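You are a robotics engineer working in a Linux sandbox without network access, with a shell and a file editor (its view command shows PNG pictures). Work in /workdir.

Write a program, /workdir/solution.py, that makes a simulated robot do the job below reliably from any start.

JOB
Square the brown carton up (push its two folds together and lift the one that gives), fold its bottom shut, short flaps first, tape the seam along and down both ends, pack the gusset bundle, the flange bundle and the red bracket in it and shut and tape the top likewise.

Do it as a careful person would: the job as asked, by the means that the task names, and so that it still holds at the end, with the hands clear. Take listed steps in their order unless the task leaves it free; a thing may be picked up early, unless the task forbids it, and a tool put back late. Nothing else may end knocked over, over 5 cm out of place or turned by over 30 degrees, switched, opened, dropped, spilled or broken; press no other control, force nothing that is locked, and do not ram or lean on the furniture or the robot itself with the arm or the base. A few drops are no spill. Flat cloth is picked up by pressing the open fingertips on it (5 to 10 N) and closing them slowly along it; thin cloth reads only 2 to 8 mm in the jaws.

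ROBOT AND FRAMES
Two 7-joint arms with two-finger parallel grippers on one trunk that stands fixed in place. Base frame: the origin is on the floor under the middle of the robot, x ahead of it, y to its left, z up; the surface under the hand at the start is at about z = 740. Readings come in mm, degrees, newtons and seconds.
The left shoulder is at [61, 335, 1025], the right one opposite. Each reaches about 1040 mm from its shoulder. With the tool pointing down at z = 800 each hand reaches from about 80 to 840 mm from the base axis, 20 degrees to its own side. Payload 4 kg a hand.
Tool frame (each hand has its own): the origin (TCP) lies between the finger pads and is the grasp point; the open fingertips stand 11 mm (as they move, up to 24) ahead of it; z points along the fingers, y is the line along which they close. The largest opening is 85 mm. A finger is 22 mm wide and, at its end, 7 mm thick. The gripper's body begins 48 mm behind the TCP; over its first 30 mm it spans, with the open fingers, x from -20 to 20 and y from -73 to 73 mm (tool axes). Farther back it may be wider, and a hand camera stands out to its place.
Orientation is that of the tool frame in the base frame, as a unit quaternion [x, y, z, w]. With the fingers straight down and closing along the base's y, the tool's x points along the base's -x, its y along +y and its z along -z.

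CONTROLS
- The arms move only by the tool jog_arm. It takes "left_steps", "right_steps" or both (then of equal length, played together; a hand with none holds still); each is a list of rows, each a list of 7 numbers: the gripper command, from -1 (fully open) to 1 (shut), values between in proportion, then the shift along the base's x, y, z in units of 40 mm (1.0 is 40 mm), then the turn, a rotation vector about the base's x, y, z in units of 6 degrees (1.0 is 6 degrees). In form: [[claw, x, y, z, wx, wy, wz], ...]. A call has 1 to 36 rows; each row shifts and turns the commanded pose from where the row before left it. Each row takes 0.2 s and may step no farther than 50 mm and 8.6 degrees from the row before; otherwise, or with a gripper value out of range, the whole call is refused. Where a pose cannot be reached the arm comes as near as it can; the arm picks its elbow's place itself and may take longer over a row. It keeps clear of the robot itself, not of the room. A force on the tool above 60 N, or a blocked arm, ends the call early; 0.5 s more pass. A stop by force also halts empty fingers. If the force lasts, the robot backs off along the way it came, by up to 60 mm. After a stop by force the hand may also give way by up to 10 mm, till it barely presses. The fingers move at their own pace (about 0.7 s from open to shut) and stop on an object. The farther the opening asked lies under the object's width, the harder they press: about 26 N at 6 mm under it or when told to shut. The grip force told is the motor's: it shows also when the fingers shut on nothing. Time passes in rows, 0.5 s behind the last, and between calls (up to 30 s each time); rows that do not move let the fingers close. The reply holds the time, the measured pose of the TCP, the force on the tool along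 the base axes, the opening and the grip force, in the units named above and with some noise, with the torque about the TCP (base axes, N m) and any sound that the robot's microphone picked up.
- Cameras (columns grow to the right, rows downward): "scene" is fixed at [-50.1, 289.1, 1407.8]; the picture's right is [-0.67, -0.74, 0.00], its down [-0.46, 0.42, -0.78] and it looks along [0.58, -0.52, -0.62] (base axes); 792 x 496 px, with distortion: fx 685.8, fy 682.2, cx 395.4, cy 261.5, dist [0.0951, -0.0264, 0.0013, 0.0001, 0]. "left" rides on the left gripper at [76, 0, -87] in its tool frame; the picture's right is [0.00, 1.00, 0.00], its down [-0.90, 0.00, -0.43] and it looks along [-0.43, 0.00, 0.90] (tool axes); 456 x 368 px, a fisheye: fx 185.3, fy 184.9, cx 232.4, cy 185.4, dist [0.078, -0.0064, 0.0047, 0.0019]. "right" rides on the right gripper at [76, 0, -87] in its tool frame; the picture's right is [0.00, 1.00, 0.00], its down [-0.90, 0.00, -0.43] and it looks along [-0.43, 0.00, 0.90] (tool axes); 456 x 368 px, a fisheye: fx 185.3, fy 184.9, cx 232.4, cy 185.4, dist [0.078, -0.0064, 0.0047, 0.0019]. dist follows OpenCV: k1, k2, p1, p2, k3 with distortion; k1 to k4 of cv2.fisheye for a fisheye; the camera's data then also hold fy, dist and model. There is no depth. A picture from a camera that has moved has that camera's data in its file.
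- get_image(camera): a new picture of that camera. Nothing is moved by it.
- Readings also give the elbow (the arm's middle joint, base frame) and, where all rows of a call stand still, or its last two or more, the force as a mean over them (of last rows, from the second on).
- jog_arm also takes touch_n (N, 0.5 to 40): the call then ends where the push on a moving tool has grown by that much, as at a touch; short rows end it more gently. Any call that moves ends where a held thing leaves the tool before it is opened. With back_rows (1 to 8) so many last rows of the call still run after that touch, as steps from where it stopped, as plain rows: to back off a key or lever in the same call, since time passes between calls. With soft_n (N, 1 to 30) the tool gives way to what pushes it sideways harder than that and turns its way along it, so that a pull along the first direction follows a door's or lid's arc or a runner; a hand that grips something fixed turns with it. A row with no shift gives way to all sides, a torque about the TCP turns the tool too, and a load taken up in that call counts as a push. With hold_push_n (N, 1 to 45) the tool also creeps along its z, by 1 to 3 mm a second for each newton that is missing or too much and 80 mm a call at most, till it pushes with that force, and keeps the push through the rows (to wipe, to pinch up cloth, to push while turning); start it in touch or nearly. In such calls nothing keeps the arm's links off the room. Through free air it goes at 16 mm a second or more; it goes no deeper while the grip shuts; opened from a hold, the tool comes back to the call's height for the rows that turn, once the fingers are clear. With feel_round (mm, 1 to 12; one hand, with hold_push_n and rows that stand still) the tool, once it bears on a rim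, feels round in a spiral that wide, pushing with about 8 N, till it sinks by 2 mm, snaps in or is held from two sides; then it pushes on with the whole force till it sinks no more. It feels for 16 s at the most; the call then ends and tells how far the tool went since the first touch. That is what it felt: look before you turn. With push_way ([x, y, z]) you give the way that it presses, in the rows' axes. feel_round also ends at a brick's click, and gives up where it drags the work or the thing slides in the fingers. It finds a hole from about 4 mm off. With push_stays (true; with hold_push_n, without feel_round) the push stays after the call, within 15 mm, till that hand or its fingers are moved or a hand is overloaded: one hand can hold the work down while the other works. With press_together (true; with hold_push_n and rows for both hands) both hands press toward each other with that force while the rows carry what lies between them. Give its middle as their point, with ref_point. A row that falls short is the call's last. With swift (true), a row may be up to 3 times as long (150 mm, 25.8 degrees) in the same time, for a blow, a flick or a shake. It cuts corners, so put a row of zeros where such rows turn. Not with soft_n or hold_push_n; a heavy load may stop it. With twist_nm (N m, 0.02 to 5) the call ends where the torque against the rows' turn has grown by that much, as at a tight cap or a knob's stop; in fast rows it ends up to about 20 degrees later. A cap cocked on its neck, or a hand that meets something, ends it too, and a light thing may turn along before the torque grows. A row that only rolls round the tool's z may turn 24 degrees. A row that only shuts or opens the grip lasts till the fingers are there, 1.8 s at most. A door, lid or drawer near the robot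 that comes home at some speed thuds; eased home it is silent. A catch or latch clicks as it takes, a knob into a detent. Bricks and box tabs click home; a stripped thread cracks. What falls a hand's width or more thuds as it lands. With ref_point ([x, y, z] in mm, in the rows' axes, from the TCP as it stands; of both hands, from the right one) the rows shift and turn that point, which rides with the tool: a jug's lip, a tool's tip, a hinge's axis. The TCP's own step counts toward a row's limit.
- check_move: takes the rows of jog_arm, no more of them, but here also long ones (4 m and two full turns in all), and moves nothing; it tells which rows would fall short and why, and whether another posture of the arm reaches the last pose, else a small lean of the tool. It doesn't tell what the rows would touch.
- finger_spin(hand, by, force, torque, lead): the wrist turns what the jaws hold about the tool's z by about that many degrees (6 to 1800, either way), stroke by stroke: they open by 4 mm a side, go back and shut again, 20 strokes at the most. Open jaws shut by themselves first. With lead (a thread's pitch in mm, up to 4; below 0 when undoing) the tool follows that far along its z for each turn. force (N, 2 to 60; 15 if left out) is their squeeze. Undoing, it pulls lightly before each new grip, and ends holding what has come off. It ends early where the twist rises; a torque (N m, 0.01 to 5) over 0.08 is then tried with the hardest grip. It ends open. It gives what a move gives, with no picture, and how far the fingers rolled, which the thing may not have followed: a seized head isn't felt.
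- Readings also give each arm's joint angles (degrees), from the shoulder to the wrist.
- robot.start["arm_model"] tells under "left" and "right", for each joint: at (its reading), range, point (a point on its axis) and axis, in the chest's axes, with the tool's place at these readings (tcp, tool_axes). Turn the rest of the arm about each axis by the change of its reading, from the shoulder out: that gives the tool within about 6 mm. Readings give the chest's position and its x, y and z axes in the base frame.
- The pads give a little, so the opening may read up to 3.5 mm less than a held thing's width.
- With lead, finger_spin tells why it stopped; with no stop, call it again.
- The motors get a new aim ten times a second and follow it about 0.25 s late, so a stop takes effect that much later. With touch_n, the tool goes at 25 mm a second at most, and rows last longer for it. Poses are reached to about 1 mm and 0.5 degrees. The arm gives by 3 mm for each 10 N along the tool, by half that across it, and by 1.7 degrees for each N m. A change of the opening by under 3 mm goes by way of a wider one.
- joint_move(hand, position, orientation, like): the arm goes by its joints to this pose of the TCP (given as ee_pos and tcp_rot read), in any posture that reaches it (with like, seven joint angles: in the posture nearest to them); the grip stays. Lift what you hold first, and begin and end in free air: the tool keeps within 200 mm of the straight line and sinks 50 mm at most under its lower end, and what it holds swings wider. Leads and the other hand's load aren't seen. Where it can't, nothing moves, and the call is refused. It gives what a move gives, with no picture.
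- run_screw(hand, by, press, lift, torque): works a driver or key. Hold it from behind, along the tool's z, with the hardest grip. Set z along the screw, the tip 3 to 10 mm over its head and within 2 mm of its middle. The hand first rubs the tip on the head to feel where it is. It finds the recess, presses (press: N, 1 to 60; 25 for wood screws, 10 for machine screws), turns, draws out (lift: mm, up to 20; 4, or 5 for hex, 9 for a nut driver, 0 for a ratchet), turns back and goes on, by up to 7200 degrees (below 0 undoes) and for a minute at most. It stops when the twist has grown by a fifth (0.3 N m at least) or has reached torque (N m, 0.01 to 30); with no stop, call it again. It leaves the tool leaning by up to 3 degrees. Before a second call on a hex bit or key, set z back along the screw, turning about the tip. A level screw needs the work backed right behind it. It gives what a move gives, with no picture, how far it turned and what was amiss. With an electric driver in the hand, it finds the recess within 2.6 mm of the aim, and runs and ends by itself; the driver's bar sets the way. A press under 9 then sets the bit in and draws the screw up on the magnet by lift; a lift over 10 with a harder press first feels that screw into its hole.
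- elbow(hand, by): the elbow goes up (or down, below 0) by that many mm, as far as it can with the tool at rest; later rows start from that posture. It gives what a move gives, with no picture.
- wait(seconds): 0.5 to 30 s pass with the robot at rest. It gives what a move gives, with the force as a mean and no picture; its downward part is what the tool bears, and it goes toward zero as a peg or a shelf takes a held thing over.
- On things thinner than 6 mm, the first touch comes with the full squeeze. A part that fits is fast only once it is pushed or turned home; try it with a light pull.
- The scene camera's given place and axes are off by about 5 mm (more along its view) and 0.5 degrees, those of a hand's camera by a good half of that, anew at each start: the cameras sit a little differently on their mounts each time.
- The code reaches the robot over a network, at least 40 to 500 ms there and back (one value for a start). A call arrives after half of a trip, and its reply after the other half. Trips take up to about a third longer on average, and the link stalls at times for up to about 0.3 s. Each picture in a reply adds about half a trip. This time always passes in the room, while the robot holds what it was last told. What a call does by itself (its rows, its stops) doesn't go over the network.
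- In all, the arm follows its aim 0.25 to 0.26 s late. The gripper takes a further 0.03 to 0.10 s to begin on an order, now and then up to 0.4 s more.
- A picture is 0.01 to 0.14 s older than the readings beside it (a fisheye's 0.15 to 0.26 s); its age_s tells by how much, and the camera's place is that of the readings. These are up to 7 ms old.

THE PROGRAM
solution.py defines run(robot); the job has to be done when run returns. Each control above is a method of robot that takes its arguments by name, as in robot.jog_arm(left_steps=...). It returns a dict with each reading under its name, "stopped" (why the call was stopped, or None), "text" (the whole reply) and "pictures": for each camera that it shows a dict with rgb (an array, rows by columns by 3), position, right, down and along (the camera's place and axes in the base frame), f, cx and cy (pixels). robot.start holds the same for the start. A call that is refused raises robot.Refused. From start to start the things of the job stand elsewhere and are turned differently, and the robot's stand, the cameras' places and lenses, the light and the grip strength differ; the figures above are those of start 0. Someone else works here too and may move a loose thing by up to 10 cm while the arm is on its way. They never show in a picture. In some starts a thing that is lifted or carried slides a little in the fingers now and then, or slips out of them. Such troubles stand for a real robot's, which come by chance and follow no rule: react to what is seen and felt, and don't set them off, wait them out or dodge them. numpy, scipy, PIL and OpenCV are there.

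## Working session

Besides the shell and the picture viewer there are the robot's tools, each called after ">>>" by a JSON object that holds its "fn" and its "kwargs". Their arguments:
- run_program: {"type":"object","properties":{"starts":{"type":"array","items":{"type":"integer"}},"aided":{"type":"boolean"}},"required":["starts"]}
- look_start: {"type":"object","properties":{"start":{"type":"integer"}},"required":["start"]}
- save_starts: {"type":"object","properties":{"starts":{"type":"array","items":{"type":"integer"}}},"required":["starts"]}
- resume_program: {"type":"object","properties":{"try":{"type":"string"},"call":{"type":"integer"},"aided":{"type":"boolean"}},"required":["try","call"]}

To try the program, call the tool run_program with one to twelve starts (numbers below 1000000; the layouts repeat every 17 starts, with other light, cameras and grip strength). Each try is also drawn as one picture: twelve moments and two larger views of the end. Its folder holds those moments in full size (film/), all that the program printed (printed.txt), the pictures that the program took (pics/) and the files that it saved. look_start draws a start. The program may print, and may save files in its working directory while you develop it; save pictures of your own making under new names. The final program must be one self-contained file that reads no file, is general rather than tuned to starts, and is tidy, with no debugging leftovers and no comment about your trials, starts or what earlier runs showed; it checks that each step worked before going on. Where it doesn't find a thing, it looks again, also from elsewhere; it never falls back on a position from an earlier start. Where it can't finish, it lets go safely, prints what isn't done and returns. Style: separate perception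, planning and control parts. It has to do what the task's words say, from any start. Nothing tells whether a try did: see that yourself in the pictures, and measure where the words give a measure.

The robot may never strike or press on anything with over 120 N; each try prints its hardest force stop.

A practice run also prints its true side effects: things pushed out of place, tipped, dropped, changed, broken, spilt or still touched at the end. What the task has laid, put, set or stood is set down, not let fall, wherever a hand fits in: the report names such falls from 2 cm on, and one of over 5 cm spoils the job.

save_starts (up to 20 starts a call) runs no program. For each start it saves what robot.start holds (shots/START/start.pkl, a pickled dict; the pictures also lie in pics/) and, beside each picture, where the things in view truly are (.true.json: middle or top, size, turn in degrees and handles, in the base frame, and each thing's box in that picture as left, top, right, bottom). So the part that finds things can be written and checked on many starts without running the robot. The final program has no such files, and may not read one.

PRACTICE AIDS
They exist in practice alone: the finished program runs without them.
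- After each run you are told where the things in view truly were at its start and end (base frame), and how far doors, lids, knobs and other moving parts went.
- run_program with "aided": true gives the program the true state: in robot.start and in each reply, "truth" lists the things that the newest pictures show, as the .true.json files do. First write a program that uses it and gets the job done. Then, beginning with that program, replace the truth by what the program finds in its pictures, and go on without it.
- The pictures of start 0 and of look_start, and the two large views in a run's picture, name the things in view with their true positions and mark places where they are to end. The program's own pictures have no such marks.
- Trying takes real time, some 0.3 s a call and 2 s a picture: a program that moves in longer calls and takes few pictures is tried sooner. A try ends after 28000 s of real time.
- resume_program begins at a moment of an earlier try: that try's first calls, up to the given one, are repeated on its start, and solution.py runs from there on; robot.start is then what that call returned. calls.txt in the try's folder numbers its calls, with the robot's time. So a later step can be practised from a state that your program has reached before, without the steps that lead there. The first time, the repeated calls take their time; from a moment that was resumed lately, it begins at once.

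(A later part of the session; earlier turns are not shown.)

```bash
cd /workdir; cat src/a_base.py src/b_dims.py src/d_arm.py
```

```text
"""Erect a flat carton, tape its bottom, pack three goods in it, then shut and tape its top.

Parts: geometry helpers and dimensions, perception (pictures to poses), planning (poses to
hand paths and arm postures), control (paths to robot calls) and the steps of the job.
Lengths are in mm, angles in degrees, forces in N; poses are in the robot's base frame.
"""
from collections import namedtuple
from functools import cached_property, partial
from itertools import product

import cv2
import numpy as np
from scipy import ndimage, optimize
from scipy.spatial.transform import Rotation

# =============================================================================================
# Geometry
# =============================================================================================
X, Y, Z = np.eye(3)
HANDS = ("left", "right")
END = {"left": -1, "right": 1}      # the end of the carton's long axis that each hand serves

Pose = namedtuple("Pose", "p R gap", defaults=[None])    # gap: opening asked for, None to keep


class Trouble(Exception):
    """A step of the job did not work."""


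def sin(deg):
    return np.sin(np.radians(deg))


def cos(deg):
    return np.cos(np.radians(deg))


def unit(v):
    return np.asarray(v, float) / np.linalg.norm(v)


def heading(deg):
    return np.array([cos(deg), sin(deg), 0.0])


def heading_of(v):
    return np.degrees(np.arctan2(v[1], v[0]))


def nearest_turn(angle, to, period=360):
    """The angle, changed by whole periods to lie as near to `to` as it can."""
    return to + (angle - to + period / 2) % period - period / 2


def rot(axis, deg):
    x, y, z = axis
    k = np.array([[0, -z, y], [z, 0, -x], [-y, x, 0]])
    return np.eye(3) + sin(deg) * k + (1 - cos(deg)) * k @ k


def turn_between(r0, r1):
    """Rotation vector in degrees that takes the axes r0 to r1."""
    return Rotation.from_matrix(r1 @ r0.T).as_rotvec(degrees=True)


def axes(z, x):
    """Axes with this z, and their x as near to the given one as it can be."""
    z = unit(z)
    x = unit(x - z * (x @ z))
    return np.column_stack([x, np.cross(z, x), z])


def placed(point, R, local, gap=None):
    """Hand pose that puts the tool-frame point `local` at `point`."""
    return Pose(point - R @ np.asarray(local, float), R, gap)


def shifted(pose, by):
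    return pose._replace(p=pose.p + by)


def between(a, b, k):
    turn = Rotation.from_rotvec(k * turn_between(a.R, b.R), degrees=True).as_matrix()
    return Pose(a.p + k * (b.p - a.p), turn @ a.R, b.gap)


class Place(namedtuple("Place", "origin yaw")):
    """Where a thing stands: a point of it and the heading of its long axis."""

    @property
    def along(self):
        return heading(self.yaw)

    @property
    def across(self):
        return heading(self.yaw + 90)

    @property
    def R(self):
        return rot(Z, self.yaw)

    def at(self, along=0.0, across=0.0, up=0.0):
        return self.origin + self.R @ [along, across, up]

    def local(self, point):
        return (point - self.origin) @ self.R

    def moved(self, along=0.0, across=0.0, up=0.0):
        return Place(self.at(along, across, up), self.yaw)

    def turned(self, by):
        return Place(self.origin, self.yaw + by)

    def agrees(self, other, mm, deg):
        return (np.linalg.norm(self.origin - other.origin) < mm
                and abs(nearest_turn(self.yaw - other.yaw, 0)) < deg)


def at_height(place, z):
    return Place(np.array([place.origin[0], place.origin[1], z]), place.yaw)


# =============================================================================================
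# Dimensions
# =============================================================================================
BENCH = 740.0
CLEAR_HEIGHT = 1075.0       # hands at this height pass over everything on the bench
SKIM_HEIGHT = BENCH + 52    # with its roller at this height, the gun just clears the bench
CARRY_HEIGHT = 990.0        # a good held at this height passes over the upright carton
FINGER_HALF = 11.0          # half the width of a finger
FULL_GAP = 85.0

# The carton, between the middles of its boards. Its long axis points to the right hand's end.
# While it lies on a wall, its Place is on the bench under that wall's middle; once it stands,
# its Place is the middle of its body.
LENGTH, WIDTH, BOARD, FLAP, SLOT = 220.0, 150.0, 4.0, 76.0, 6.0
HALF_LENGTH, HALF_WIDTH = 114.0, 79.0               # to the outer faces
SHORT_HINGE, LONG_HINGE, TOP, FLOOR = 44.0, 48.0, 50.0, -42.0   # heights over the middle
# Its three stances, each named by the height of its Place.
LYING, INVERTED, UPRIGHT = BENCH, BENCH + LONG_HINGE + FLAP, BENCH + TOP

# shear: the angle between neighbouring walls; short, long: how far the flaps are folded in,
# those of the top once it is upright and before that those of the bottom; shut: they lie flat.
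Shape = namedtuple("Shape", "stance shear short long shut", defaults=[90.0, 0.0, 0.0, False])
FLAT = Shape(LYING, 2.0)
ON_ITS_SIDE = (*(Shape(LYING, shear) for shear in (80, 66, 50, 25)), FLAT)
SQUARE_ENOUGH = 68.0
SHORT_REST, LONG_REST = 90.0, 53.0      # where flaps stay once their creases are set

# Where both arms reach well: to fold, pack and turn over, and to run the gun along the seam.
FOLDING_SPOT = Place(np.array([440.0, -195.0, 0.0]), -90.0)
TAPING_SPOT = Place(np.array([425.0, -222.0, 0.0]), -141.0)
TAPING_SWIVEL = 55.0        # with the right elbow out this far, the gun keeps clear of the arm
# Where the search for the gun and for the goods begins.
GUN_SIDE, GOODS_SIDE = np.array([470.0, -550.0, BENCH]), np.array([500.0, 130.0, BENCH])

# The tape gun in its own frame: x along the handle to the roller, z up while it lies.
GUN_HEIGHT = 29.0
ROLLER, ROLLER_RADIUS = np.array([141.5, -50.5, 0.0]), 12.0
GUN_TIP = np.array([152.0, -50.0, -GUN_HEIGHT])
HANDLE_Y, HANDLE_END = -17.5, -130.0
ROLL_MIDDLE, ROLL_RADIUS = (37.3, 9.8), 54.3
# How it may lie: its frame's pose, taken from a Place that is GUN_HEIGHT over the bench.
FACE_UP = Pose(0 * Z, np.eye(3))
FACE_DOWN = Pose(-2 * Z, rot(Y, -3.7) @ rot(X, 180))
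ON_ITS_ROLL = Pose(20.7 * Z, rot(Y, -21.3) @ rot(X, -90))
ON_ITS_ROLLER = Pose(16.6 * Z, rot(Y, -6.5) @ rot(X, 90))
GRIP_SLANT = 20.0           # the hand's lean from upright as it takes the handle

# grip_along, grip_up: where the fingertips take it; slot: its place along the carton.
Good = namedtuple("Good", "name colour grip_along grip_up slot symmetric")
GOODS = (Good("gusset bundle", "grey", -25.0, 5.0, 56.0, False),
         Good("flange bundle", "grey", 0.0, 5.0, -52.0, True),
         Good("red bracket", "red", 0.0, 12.0, 2.0, True))
TRAY_TOP = BENCH + 5


def shut(stance):
    return Shape(stance, 90.0, 90.0, 90.0, True)


def gun_hold(slant, along, up):
    """A hold: the hand's pose in the gun's frame, its fingers either side of the handle."""
    R = axes([sin(slant), 0, -cos(slant)], np.array([cos(slant), 0, sin(slant)]))
    return Pose(np.array([along, HANDLE_Y, up]), R)


def slant_of(hold):
    return np.degrees(np.arctan2(hold.R[0, 2], -hold.R[2, 2]))


# =============================================================================================
# Planning: arm postures
# =============================================================================================
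class ArmModel:
    """Kinematics of one arm. It foresees the postures that the arm takes along a path."""

    def __init__(self, start, hand):
        model = start["arm_model"][hand]
        chest, origin = np.array(start["chest axes"]).T, np.array(start["chest position"])
        self.outward = -END[hand]
        self.zero = np.array(model["at"])
        self.low, self.high = np.array(model["range"]).T
        self.points = np.array(model["point"]) @ chest.T + origin
        self.axes = np.array([unit(chest @ axis) for axis in model["axis"]])
        self.tool = Pose(chest @ model["tcp"] + origin, chest @ np.array(model["tool_axes"]).T)
        self.straight, points, joint_axes = self.forward(np.zeros(7))
        self.shoulder = points[1]
        self.upper, self.fore = np.diff(points[[1, 3, 5], 2])
        self.hand_length = self.straight.p[2] - points[5, 2]
        self.signs = np.sign([axis @ (Y if i % 2 else Z) for i, axis in enumerate(joint_axes)])

    def forward(self, q):
        """Tool pose, and a point on and the axis of each joint."""
        R, shift, points, joint_axes = np.eye(3), np.zeros(3), [], []
        for point, axis, angle in zip(self.points, self.axes, q - self.zero):
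            points.append(R @ point + shift)
            joint_axes.append(R @ axis)
            R = R @ rot(axis, angle)
            shift = points[-1] - R @ point
        tool = Pose(R @ self.tool.p + shift, R @ self.tool.R)
        return tool, np.array(points), np.array(joint_axes)

    def wrist(self, pose):
        return pose.p - pose.R[:, 2] * self.hand_length

    def stretch(self, pose):
        return np.linalg.norm(self.wrist(pose) - self.shoulder)

    def elbow_circle(self, wrist):
        """Unit vectors from the shoulder: to the wrist, square to that upward, and outward."""
        line = unit(wrist - self.shoulder)
        up = unit(Z - line * line[2])
        return line, up, self.outward * np.cross(up, line)

    def posture(self, pose, swivel):
        """Joint angles for a pose, with the elbow swung outward by `swivel`."""
        wrist, reach = self.wrist(pose), self.stretch(pose)
        line, up, out = self.elbow_circle(wrist)
        ahead = (self.upper ** 2 - self.fore ** 2 + reach ** 2) / (2 * reach)
        aside = np.sqrt(max(self.upper ** 2 - ahead ** 2, 1.0))
        upper = unit(line * ahead + aside * (cos(swivel) * up + sin(swivel) * out))
        fore = unit(wrist - self.shoulder - upper * self.upper)
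        hinge = self.signs[3] * unit(np.cross(upper, fore))
        bend = np.degrees(np.arccos(upper @ fore))
        frames = [np.column_stack([np.cross(hinge, v), hinge, v]) for v in (upper, fore)]

        def euler(R, sign):
            a, b, c = Rotation.from_matrix(R).as_euler("ZYZ", degrees=True)
            return [a, b, c] if sign > 0 else [a + 180, -b, c + 180]

        q = [*euler(frames[0], self.signs[1]), self.signs[3] * bend,
             *euler(frames[1].T @ pose.R @ self.straight.R.T, self.signs[5])]
        return self.follow(nearest_turn(np.array(q) * self.signs, 0), pose)[0]

    def follow(self, q, pose):
        """The least joint motion that reaches a nearby pose; also the joints' points."""
        for _ in range(3):
            tool, points, joint_axes = self.forward(q)
            error = np.r_[(pose.p - tool.p) / 300, np.radians(turn_between(tool.R, pose.R))]
            if np.linalg.norm(error) < 2e-3:
                break
            J = np.vstack([np.cross(joint_axes, tool.p - points).T / 300, joint_axes.T])
            q = q + np.degrees(J.T @ np.linalg.solve(J @ J.T + 1e-4 * np.eye(6), error))
        return q, points

    def ease(self, q, path):
        """The least room, in degrees, to joint limits and to awkward elbows along a path."""
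        room, before = np.inf, path[0]
        for goal in path:
            count = max(np.linalg.norm(goal.p - before.p) / 35,
                        np.linalg.norm(turn_between(before.R, goal.R)) / 8)
            for k in np.linspace(0, 1, int(count) + 2)[1:]:
                pose = between(before, goal, k)
                q, points = self.follow(q, pose)
                _, up, out = self.elbow_circle(points[5])
                elbow = points[3] - self.shoulder
                swivel = np.degrees(np.arctan2(elbow @ out, elbow @ up))
                limits = np.minimum(q - self.low, self.high - q) * [.5, 1, .3, 1.5, .3, 1, .5]
                room = min(room, limits.min(), (swivel + 40) / 2, (95 - swivel) / 2,
                           np.hypot(q[1], 4) if abs(q[1]) < 15 else np.inf,
                           (self.upper + self.fore - 3 - self.stretch(pose)) / 2)
                if room < -10:
                    return room
            before = goal
        return room

    def best_posture(self, path):
        """The posture at the path's first pose that leaves most room along it, and that room."""
        postures = [self.posture(path[0], swivel) for swivel in (20, 35, 5, 50, -10, 65)]
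        room, q = max(((self.ease(q, path), q) for q in postures), key=lambda way: min(way[0], 25))
        return q, room

    def raised(self, pose, height=CLEAR_HEIGHT):
        """The pose at a clear height, drawn toward the shoulder till the arm is not stretched."""
        pose = shifted(pose, Z * max(0.0, height - pose.p[2]))
        for _ in range(40):
            if self.stretch(pose) > 685:
                pose = shifted(pose, 10 * unit((self.shoulder - self.wrist(pose)) * [1, 1, 0]))
        return pose

    def flight(self, q, start, goal):
        """Free-air path. The hand twists the long way round where the short way has no room."""
        def split(R):
            axis = np.cross(-Z, R[:, 2])
            size = np.linalg.norm(axis)
            swing = Rotation.from_rotvec(axis / max(size, 1e-9) * np.arctan2(size, -R[2, 2]))
            return swing.as_rotvec(degrees=True), heading_of(swing.inv().apply(R[:, 0]))

        def path(twist):
            count = int(max(abs(twist), np.linalg.norm(swing1 - swing0)) / 16)
            return [Pose(start.p + k * (goal.p - start.p),
                         Rotation.from_rotvec(swing0 + k * (swing1 - swing0), True).as_matrix()
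                         @ axes(-Z, heading(twist0 + k * twist)), goal.gap)
                    for k in np.linspace(0, 1, count + 2)[1:]]

        (swing0, twist0), (swing1, twist1) = split(start.R), split(goal.R)
        short = nearest_turn(twist1 - twist0, 0)
        if abs(short) < 45:
            return path(short)
        ways = [path(short), path(short - 360 * np.sign(short))]
        return max(ways, key=lambda way: min(self.ease(q, [start] + way), 8))
```

```bash
cd /workdir; cat src/e_paths.py src/f_control.py
```

```text
# =============================================================================================
# Planning: hand poses
# =============================================================================================
CLAMP_GAP, FOLD_GAP = 55.0, 30.0


def both_hands(pose_of, *args, **options):
    return {hand: pose_of(hand, *args, **options) for hand in HANDS}


def in_turn(steps):
    """[{hand: pose}, ...] as {hand: [poses]}."""
    return {hand: [step[hand] for step in steps] for hand in steps[0]}


def lifted(step, by):
    return {hand: shifted(pose, Z * by) for hand, pose in step.items()}


def looking(model, target):
    """A point of the bench in the middle of what the fingers leave of the camera's view."""
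    way = unit((target - model.shoulder) * [1, 1, 0])
    over = model.shoulder + way * max((target - model.shoulder) @ way - 45, 320)
    return model.raised(Pose(over, axes(-Z, way), FULL_GAP))


def parked(hand):
    return Pose(np.array([400.0, -195.0 - END[hand] * 340, CLEAR_HEIGHT]), axes(-Z, X))


def leaning(hand, carton, lean):
    """Fingers down, camera toward this hand's end of the carton, wrist leant that way."""
    outward = END[hand] * carton.along
    return axes(-outward * sin(lean) - Z * cos(lean), outward)


# ---- squaring
def folds(carton, shear):
    """The carton's left fold on the bench, and the right fold that rises."""
    return (carton.at(-LENGTH / 2, 0, 5),
            carton.at(LENGTH / 2 + WIDTH * cos(shear), 0, 5 + WIDTH * sin(shear)))


def on_folds(carton, shear, push_left, push_right):
    """Fingertips against the two folds, leaning out of the way of the walls as these rise."""
    low, high = folds(carton, shear)
    lean_left = np.interp(shear, [20, 75, 90, 115, 130], [0, 20, 30, 40, 50])
    lean_right = np.interp(shear, [20, 60, 130], [0, 25, 50])
    low = low + carton.along * push_left + Z * (22 * sin(lean_left) - 3.5)
    return {"left": placed(low, leaning("left", carton, lean_left),
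                           [-FINGER_HALF, 0, 23], FOLD_GAP),
            "right": placed(high + push_right * unit(low - high),
                            leaning("right", carton, -lean_right),
                            [-FINGER_HALF, 0, 14], FOLD_GAP)}


def on_flat_carton(carton, up):
    """Fingertips on top of the flat carton, near its folds."""
    return lifted(on_folds(carton, FLAT.shear, 50, 50), 3.5 + up)


def squaring(carton, shear):
    """Steps that raise the right fold to well past square, as the card springs back.

    The carton is slid into the room that it frees, away from what lies beside its left fold.
    """
    steps = []
    for angle in (6, 10, 20, 30, 45, 60, 75, 90, 100, 115, 130):
        if angle > shear:
            slide = 0.9 * WIDTH * max(0.0, cos(shear) - max(cos(angle), 0.0))
            steps.append(on_folds(carton.moved(slide), angle,
                                  np.interp(angle, [6, 10, 20, 30], [18, 12, 8, 3]),
                                  np.interp(angle, [6, 10, 20, 30], [13, 9, 5, 0])))
    return steps, carton.moved(slide + 22)


# ---- carrying the carton between both hands
def clamp_from_side(hand, carton, half, roll, tilt):
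    """Open fingertips on an end wall, `half` from the carton's middle, the hand behind them.

    At roll 0 the camera hangs below the hand; at 90 it faces the robot. Tilt takes the wrist
    away from the camera's side.
    """
    outward = END[hand] * carton.along
    back = rot(-carton.along, roll) @ Z
    edge = FINGER_HALF * np.sign(tilt)
    R = axes(-outward * cos(tilt) - back * sin(tilt), -back)
    return placed(carton.origin + outward * half + back * edge, R, [-edge, 0, 21], CLAMP_GAP)


def clamp_from_above(hand, carton, half, up, gap=CLAMP_GAP):
    """Open fingers flat against an end wall, pointing down."""
    R = rot(carton.along, -10 * END[hand]) @ leaning(hand, carton, 6)
    return placed(carton.at(END[hand] * half, 0, up), R, [-FINGER_HALF, 0, 21], gap)


def on_the_way(start, goal, k):
    return Place(start.origin + k * (goal.origin - start.origin),
                 start.yaw + k * nearest_turn(goal.yaw - start.yaw, 0))


def standing_up(carton, shear):
    """Stages (place, roll, tilt) that take the lying carton onto its top flaps."""
    middle = carton.moved(WIDTH / 2 * cos(shear), 0, WIDTH / 2 * sin(shear) - 6)
    high = at_height(FOLDING_SPOT, 900)
    return ([(middle, 0, 48), (middle.moved(up=35), 0, 48)]
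            + [(on_the_way(middle.moved(up=35), high, k), 0, 48 - 28 * k ** 2) for k in (0.5, 1)]
            + [(high, roll, max(1, 20 - roll / 3)) for roll in range(15, 91, 15)]
            + [(at_height(high, INVERTED + up), 90, 1) for up in (20, -15)])


def turning_over(carton):
    """Stages (place, roll, tilt) that take the carton from its top flaps onto its bottom."""
    high = at_height(FOLDING_SPOT, INVERTED + 65)
    return ([(carton, 20, 35), (carton.moved(up=65), 20, 35)]
            + [(high, 20, tilt) for tilt in (25, 15, 5, 0)]
            + [(high, 20 - roll, 0) for roll in range(15, 181, 15)]
            + [(high, -160, tilt) for tilt in (-5, -15, -25, -35)]
            + [(at_height(high, UPRIGHT + up), -160, -35) for up in (20, -22)])


# ---- flaps
def on_short_flap(hand, carton, angle, off=0.0):
    """Shut fingertips on the outer face of this hand's short flap, folded in by `angle`."""
    outward = END[hand] * carton.along
    R = leaning(hand, carton, np.interp(angle, [130, 160], [25, 8]))
    normal = outward * cos(angle) + Z * sin(angle)
    point = (carton.at(END[hand] * (HALF_LENGTH - 2), 0, SHORT_HINGE)
             + 53 * (Z * cos(angle) - outward * sin(angle)) + normal * (2 + off))
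    return placed(point, R, [-FINGER_HALF * np.sign(normal @ R[:, 0]), 0, 24], 0)


def on_long_flap(hand, carton, angle, off=0.0):
    """Shut fingertips on a long flap: the left hand has the near one, the right the far one."""
    outward, R = END[hand] * carton.across, leaning(hand, carton, 45)
    normal = outward * cos(angle) + Z * sin(angle)
    point = (carton.at(0, END[hand] * (HALF_WIDTH - 2), LONG_HINGE)
             + 58 * (Z * cos(angle) - outward * sin(angle)) + normal * (2 + off))
    return placed(point, R, [FINGER_HALF, -7 * np.sign(outward @ R[:, 1]), 24], 0)


def holding_down(carton, along, up, across=0.0):
    """Open left hand with a fingertip on each long flap, `up` over the shut carton's top."""
    way = heading(carton.yaw + 45)
    R = axes(way * sin(50) - Z * cos(50), Z)
    return placed(carton.at(along, across, TOP + up), R, [-FINGER_HALF, 0, 21], FULL_GAP)


# ---- the tape gun
def hand_on_gun(gun, hold, gap=None):
    return Pose(gun.p + gun.R @ hold.p, gun.R @ hold.R, gap)


def gun_on_tip(place, pitch):
    """The gun at its place on the bench, its handle raised by `pitch` about its tip."""
    return placed(place.at(*GUN_TIP), place.R @ rot(Y, pitch), GUN_TIP)


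def gun_hanging(place, hold):
    """The gun with its tip at its place, as it hangs in this hold from a hand that took it."""
    return gun_on_tip(place, max(0.0, slant_of(hold) - GRIP_SLANT))


def skimming(place, goal, hold):
    """The hand's way from the gun's place to a pose of the gun, so low that a fall does no harm.

    The gun stays flat as long as it can, for so it would land face up.
    """
    flat = gun_hanging(place, hold)
    start, end = (np.array([*(gun.p + gun.R @ ROLLER)[:2], SKIM_HEIGHT]) for gun in (flat, goal))
    return [hand_on_gun(placed(start + k * (end - start), between(flat, goal, k * k).R, ROLLER), hold)
            for k in np.linspace(0, 1, 9)]


def way_to_tip_gun(place, lie):
    """Shut fingertips push against the top of the roll of a gun that stands on its edge."""
    R = place.R @ lie.R
    top = place.origin + place.R @ lie.p + R @ [*ROLL_MIDDLE, 0] + 36 * Z
    hand = axes(-Z, heading(nearest_turn(place.yaw, 0, 180)))
    return [placed(top + out * R[:, 2] + up * Z, hand, [0, 0, 24], 0)
            for out, up in ((50, 70), (50, 0), (-15, 0))]


def on_handle_end(place, face, facing, pitch, slant=0.0):
    """The hand on the end of the gun's handle, which is raised about the gun's tip."""
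    tip, end = GUN_TIP * [1, face, 1], np.array([HANDLE_END, face * HANDLE_Y, -3])
    return Pose(place.at(*(tip + rot(Y, pitch) @ (end - tip))),
                axes(place.along * sin(slant) - Z * cos(slant), facing * place.along))


def way_to_turn_gun(model, place, home):
    """Paths that lift a face-down gun till it hangs, take it home and lay it down face up.

    It turns in the fingers, and its tip is drawn over the bench, so the hand stays in reach.
    """
    def way(facing):
        lifting = [on_handle_end(place.moved(-1.8 * pitch), -1, facing, pitch)
                   for pitch in (0, 20, 40, 60, 90)]
        laying = [on_handle_end(home, 1, -facing, pitch, min(35, 15 + pitch / 2))
                  for pitch in (75, 62, 48, 35, 24, 12, 1)]
        lifting[-1] = model.raised(lifting[-1], 1050)
        q, room = model.best_posture(lifting[::-1])
        flight = model.flight(q, lifting[-1], shifted(laying[0], 15 * Z))
        return min(room, model.ease(q, [lifting[-1], *flight, *laying])), lifting, flight, laying

    return best_of(way(facing) for facing in (1, -1))[1:]


def gun_rolling(carton, point, pitch):
    """The gun with its roller at a point in the carton's frame; its handle leads at `pitch`."""
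    x = -(carton.along * cos(pitch) + Z * sin(pitch))
    return placed(carton.at(*point), axes(carton.across, x), ROLLER)


def roller_give(hand, roller, force):
    """How far a force on the roller moves it, by the give of the arm that holds the gun."""
    lever = roller - hand.p
    return (hand.R @ ([0.15, 0.15, 0.3] * (force @ hand.R))
            + np.radians(1.7e-3) * np.cross(np.cross(lever, force), lever))


# The roller's middle in the carton's frame, the gun's pitch, and the force on the roller.
Roll = namedtuple("Roll", "point pitch push")


def in_air(along, across, up, pitch):
    return Roll(np.array([along, across, up], float), pitch, np.zeros(3))


def on_carton(along, up, facing, pitch, force):
    """The roller on a point of the carton whose face looks up, tipped by `facing` along it."""
    normal = np.array([sin(facing), 0.0, cos(facing)])
    return Roll(np.array([along, 0.0, up]) + ROLLER_RADIUS * normal, pitch, force * normal)


BESIDE_CARTON = in_air(80, 240, 0, 45)
TO_SEAM = [in_air(0, 180, 125, 45), in_air(-150, 70, 115, 55), in_air(-150, 0, 75, 70),
           in_air(-146, 0, -12, 88)]
FIRST_TAIL = [on_carton(-HALF_LENGTH, up, -90, 88, 5.8) for up in (-12, 24)]
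# The long flaps end short of the end wall, so the roller climbs the first edge in two steps.
OVER_FIRST_EDGE = [on_carton(along, up, facing, 88, force) for along, up, facing, force in (
    (-HALF_LENGTH, 42, -90, 5.8), (-HALF_LENGTH, 45, -55, 5.8), (-107, TOP, -40, 5.8),
    (-104, TOP, -25, 6), (-90, TOP, -15, 6.8), (-62, TOP, 0, 7.5))]
ALONG_SEAM = [on_carton(along, TOP, 0, pitch, 8)
              for along, pitch in ((-62, 88), (-10, 86), (45, 82), (104, 75))]
# Pressing with the handle low would pry the gun in the jaws, so the roller passes the second
# edge lightly.
TO_EDGE = [on_carton(104, TOP, 0, 65, 3), on_carton(107, TOP, 0, 30, 2)]
ROUND_EDGE = [on_carton(112, TOP, 0, 27, 2), in_air(121, 0, 63, 24), in_air(128, 0, 56, 21),
              in_air(130, 0, 48, 20), in_air(130, 0, 40, 20)]
DOWN_SECOND_END = [on_carton(HALF_LENGTH, up, 90, 20, 5.6) for up in (40, 24)]
SECOND_TAIL = [on_carton(HALF_LENGTH, -7, 90, 20, 5.6)]
CUTTING = [on_carton(HALF_LENGTH, -7, 90, pitch, 5) for pitch in range(42, 67, 4)]
FROM_SEAM = [in_air(152, 0, -5, 45), in_air(156, 130, -5, 45)]


def way_to_carton(place, carton, hold):
    """The low way from the gun's place to beside the carton."""
    return skimming(place, gun_rolling(carton, *BESIDE_CARTON[:2]), hold)


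def hand_for_roll(carton, roll, hold):
    """The hand's aim for a roll, deeper by what the arm gives under its push."""
    hand = hand_on_gun(gun_rolling(carton, roll.point, roll.pitch), hold)
    return shifted(hand, -roller_give(hand, carton.at(*roll.point), carton.R @ roll.push))


# ---- goods
def on_good(good, place, up=0.0, gap=None):
    return Pose(place.at(good.grip_along, 0, good.grip_up + 22.5 + up), axes(-Z, place.along), gap)


def in_slot(good, carton, side, up=0.0):
    """The hand that holds a good `up` over its slot, its camera on that side of the carton.

    It leans away from the nearer end wall and, higher up, keeps to the carton's middle.
    """
    lean = good.slot / 3 * np.interp(up, [95, 200], [1, 0])
    R = rot(carton.across, -lean) @ axes(-Z, side * carton.across)
    along = good.slot * np.interp(up, [22, 95, 200], [1, 0.5, 0])
    return Pose(carton.at(along, -20 * side, FLOOR + good.grip_up + 22.5 + up), R)


def way_to_pack(model, good, place, carton):
    """Of the ways round to take a good and to set it in, the one that leaves the arm most room."""
    places = [place, place.turned(180)][:1 + good.symmetric]
    ways = []
    for place, side in product(places, (1, -1)):
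        taking = [on_good(good, place, 100, 72), on_good(good, place), on_good(good, place, 50),
                  model.raised(on_good(good, place), CARRY_HEIGHT)]
        setting = [in_slot(good, carton, side, up) for up in (200, 95, 0)]
        q, room = model.best_posture(taking[::-1])
        room = min(room, model.ease(q, [taking[-1], *model.flight(q, taking[-1], setting[0]),
                                        *setting]))
        ways.append((min(room, 12) + side, place, side,
                     [*taking, *model.flight(q, taking[-1], setting[0]), *setting]))
    return max(ways, key=lambda way: way[0])[1:]


# =============================================================================================
# Control
# =============================================================================================
ROW_TIME, ROW_SHIFT, ROW_TURN, MOST_ROWS = 0.2, 40.0, 6.0, 36


class Arms:
    """Turns hand paths into robot calls and keeps track of where the hands were told to be."""

    def __init__(self, robot):
        self.robot = robot
        self.reading = robot.start
        self.model = {hand: ArmModel(robot.start, hand) for hand in HANDS}
        self.aim = {hand: self.pose(hand)._replace(gap=FULL_GAP) for hand in HANDS}
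        self.mount_error = {hand: mount_error(robot.start["pictures"][hand], self.pose(hand))
                            for hand in HANDS}
        self.heard = ""
        self.emptied_over = {}      # the point of the bench over which each hand last lost its load

    # ---- readings
    def pose(self, hand):
        return Pose(np.array(self.reading[hand + "_ee_pos"]),
                    Rotation.from_quat(self.reading[hand + "_tcp_rot"]).as_matrix(), self.gap(hand))

    def force(self, hand):
        return np.array(self.reading[hand + "_force"])

    def joints(self, hand):
        return np.array(self.reading[hand + "_joint angles"])

    def gap(self, hand):
        return self.reading[hand + "_opening"]

    def squeeze(self, hand):
        return self.reading[hand + "_gripper_force"]

    def holds(self, hand):
        return self.gap(hand) > 12 and self.squeeze(hand) > 4

    def view(self, hand):
        picture = self.robot.get_image(camera=hand)["pictures"][hand]
        return View(picture, self.pose(hand), self.mount_error[hand])

    def note(self, reading):
        loaded = [hand for hand in HANDS if self.holds(hand)]
        self.reading = reading
        self.heard += " " + str(reading.get("heard") or "")
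        for hand in loaded:
            if not self.holds(hand):
                self.emptied_over[hand] = np.array([*self.pose(hand).p[:2], BENCH])

    def wait(self, seconds):
        self.note(self.robot.wait(seconds=seconds))

    def take_aim_from_readings(self, *hands):
        for hand in hands:
            self.aim[hand] = self.pose(hand)._replace(gap=self.aim[hand].gap)

    # ---- motion
    def rows(self, paths, speed, turn, rest):
        """Rows that play the hands' paths together, and the aims that they end at."""
        aim, rows = {hand: self.aim[hand] for hand in paths}, {hand: [] for hand in paths}
        for goals in zip(*paths.values()):
            steps = {hand: (goal.p - aim[hand].p, turn_between(aim[hand].R, goal.R))
                     for hand, goal in zip(paths, goals)}
            time = max(max(np.linalg.norm(shift) / speed, np.linalg.norm(spin) / turn)
                       for shift, spin in steps.values())
            count = max(1, int(np.ceil(time / ROW_TIME - 1e-6)))
            for hand, goal in zip(paths, goals):
                aim[hand] = goal._replace(gap=aim[hand].gap if goal.gap is None else goal.gap)
                shift, spin = steps[hand]
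                row = [1 - 2 * aim[hand].gap / FULL_GAP,
                       *(shift / count / ROW_SHIFT), *(spin / count / ROW_TURN)]
                rows[hand] += [[float(v) for v in row]] * count
        for hand in paths:
            rows[hand] += [rows[hand][-1][:1] + [0.0] * 6] * rest
        return rows, aim

    def move(self, paths, speed=100, turn=25, rest=3, **options):
        """Play paths {hand: pose or poses}. Returns why the robot stopped early, or None."""
        paths = {hand: [path] if isinstance(path, Pose) else path for hand, path in paths.items()}
        rows, aim = self.rows(paths, speed, turn, rest)
        for first in range(0, len(next(iter(rows.values()))), MOST_ROWS):
            steps = {hand + "_steps": rows[hand][first:first + MOST_ROWS] for hand in rows}
            self.note(self.robot.jog_arm(**steps, **options))
            if self.reading["stopped"]:
                break
        self.aim.update(aim)
        if self.reading["stopped"]:
            self.take_aim_from_readings(*HANDS)
        elif "out of reach" in self.reading["text"]:
            self.take_aim_from_readings(*paths)
            return "out of reach"
        return self.reading["stopped"]

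    def play(self, paths, **options):
        """Play paths that must run to their end."""
        stop = self.move(paths, **options)
        if stop:
            raise Trouble(f"a hand was stopped ({stop})")

    def fly(self, goals, speed=220, turn=40, rest=3):
        flights = {hand: self.model[hand].flight(self.joints(hand), self.aim[hand], goal)
                   for hand, goal in goals.items()}
        count = max(map(len, flights.values()))
        return self.move({hand: resampled(self.aim[hand], flight, count)
                          for hand, flight in flights.items()}, speed, turn, rest)

    def go(self, goals, **options):
        """Take hands through free air to {hand: pose}, and make sure that they get there."""
        for _ in range(4):
            stop = self.fly(goals, **options)
            if stop and "limit" in stop:
                raise Trouble(f"a hand met something on its way ({stop})")
            off = [hand for hand, goal in goals.items()
                   if np.linalg.norm(self.pose(hand).p - goal.p) > 4
                   or np.linalg.norm(turn_between(self.pose(hand).R, goal.R)) > 1.2]
            if not off:
                return
            self.take_aim_from_readings(*off)
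        raise Trouble(f"the {off[0]} hand cannot get to where it is needed")

    def descend(self, goals):
        """Move into a narrow place, ready to stop at anything that is in the way."""
        if self.move(goals, touch_n=9):
            raise Trouble("something is in the way of the fingers")

    def grip(self, hand, gap, rest=4):
        self.move({hand: self.aim[hand]._replace(gap=gap)}, rest=rest)

    def rise(self, *hands):
        """Lift hands to where they pass over everything on the bench."""
        goals = {hand: self.model[hand].raised(self.aim[hand]) for hand in hands
                 if self.aim[hand].p[2] < CLEAR_HEIGHT - 20}
        if goals:
            self.move(goals, speed=220, rest=0)

    def prepare(self, paths):
        """Take hands over the top to the first of {hand: poses}, in postures that suit them all."""
        self.rise(*paths)
        highs = {hand: self.model[hand].raised(path[0]) for hand, path in paths.items()}
        for hand, path in paths.items():
            model, q, aim = self.model[hand], self.joints(hand), self.aim[hand]
            room = model.ease(q, [aim, *model.flight(q, aim, highs[hand]), *path])
            if room < 10:
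                posture, best = model.best_posture([highs[hand], *path])
                if best > room + 2:
                    self.change_posture(hand, highs[hand], posture)
        firsts = {hand: path[0] for hand, path in paths.items()}
        if any(np.linalg.norm(highs[hand].p - firsts[hand].p) > 1 for hand in paths):
            self.fly(highs, rest=0)
        self.go(firsts)

    def swing_elbow(self, hand, swivel):
        posture = self.model[hand].posture(self.aim[hand], swivel)
        if np.abs(posture - self.joints(hand)).max() > 10:
            self.change_posture(hand, self.aim[hand], posture)

    def change_posture(self, hand, pose, like):
        try:
            self.note(self.robot.joint_move(
                hand=hand, position=pose.p.tolist(), like=like.tolist(),
                orientation=Rotation.from_matrix(pose.R).as_quat().tolist()))
        except self.robot.Refused:
            return
        self.aim[hand] = pose._replace(gap=self.aim[hand].gap)
        if self.reading["stopped"]:
            self.take_aim_from_readings(*HANDS)


class Roller:
    """Runs the roller of the held gun over the carton.

    The robot keeps up the push by itself. Each roll goes on from where the last one ended, so
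    what the hand creeps for that carries over and makes up for errors in what was seen.
    """

    def __init__(self, arms, carton, hold, roll):
        self.arms, self.carton, self.hold, self.roll = arms, carton, hold, roll
        self.weight, self.gap = arms.force("right") * Z, arms.gap("right")

    def drift(self, hand):
        return hand.p - hand_for_roll(self.carton, self.roll, self.hold).p

    def glide(self, *rolls, rest=3, **options):
        drift, path = self.drift(self.arms.aim["right"]), []
        for goal in rolls:
            count = int(abs(goal.pitch - self.roll.pitch) / 3) + 1
            path += [hand_for_roll(self.carton,
                                   Roll(*(a + k * (b - a) for a, b in zip(self.roll, goal))),
                                   self.hold) for k in np.linspace(0, 1, count + 1)[1:]]
            self.roll = goal
        self.arms.play({"right": [shifted(pose, drift) for pose in path]},
                       speed=30, turn=14, rest=rest, **options)
        if abs(self.arms.gap("right") - self.gap) > 6:
            raise Trouble("the tape gun has given way in the fingers")
        if np.linalg.norm(self.drift(self.arms.pose("right"))) > 28:
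            raise Trouble("the roller does not meet the carton where it should")

    def press(self, *rolls):
        """Roll on through these, pushing as each says."""
        for roll in rolls:
            wanted, normal = np.linalg.norm(roll.push), self.carton.R @ unit(roll.push)
            for _ in range(3):
                self.glide(roll, rest=5, push_way=(-normal).tolist(), hold_push_n=float(wanted))
                if (self.arms.force("right") - self.weight) @ normal > 0.7 * wanted:
                    break


def resampled(start, path, count):
    """The path from `start` as `count` evenly spread poses."""
    poses = [start] + path
    marks = np.linspace(0, len(path), count + 1)[1:]
    firsts = np.minimum(marks.astype(int), len(path) - 1)
    return [between(poses[i], poses[i + 1], mark - i) for i, mark in zip(firsts, marks)]
```

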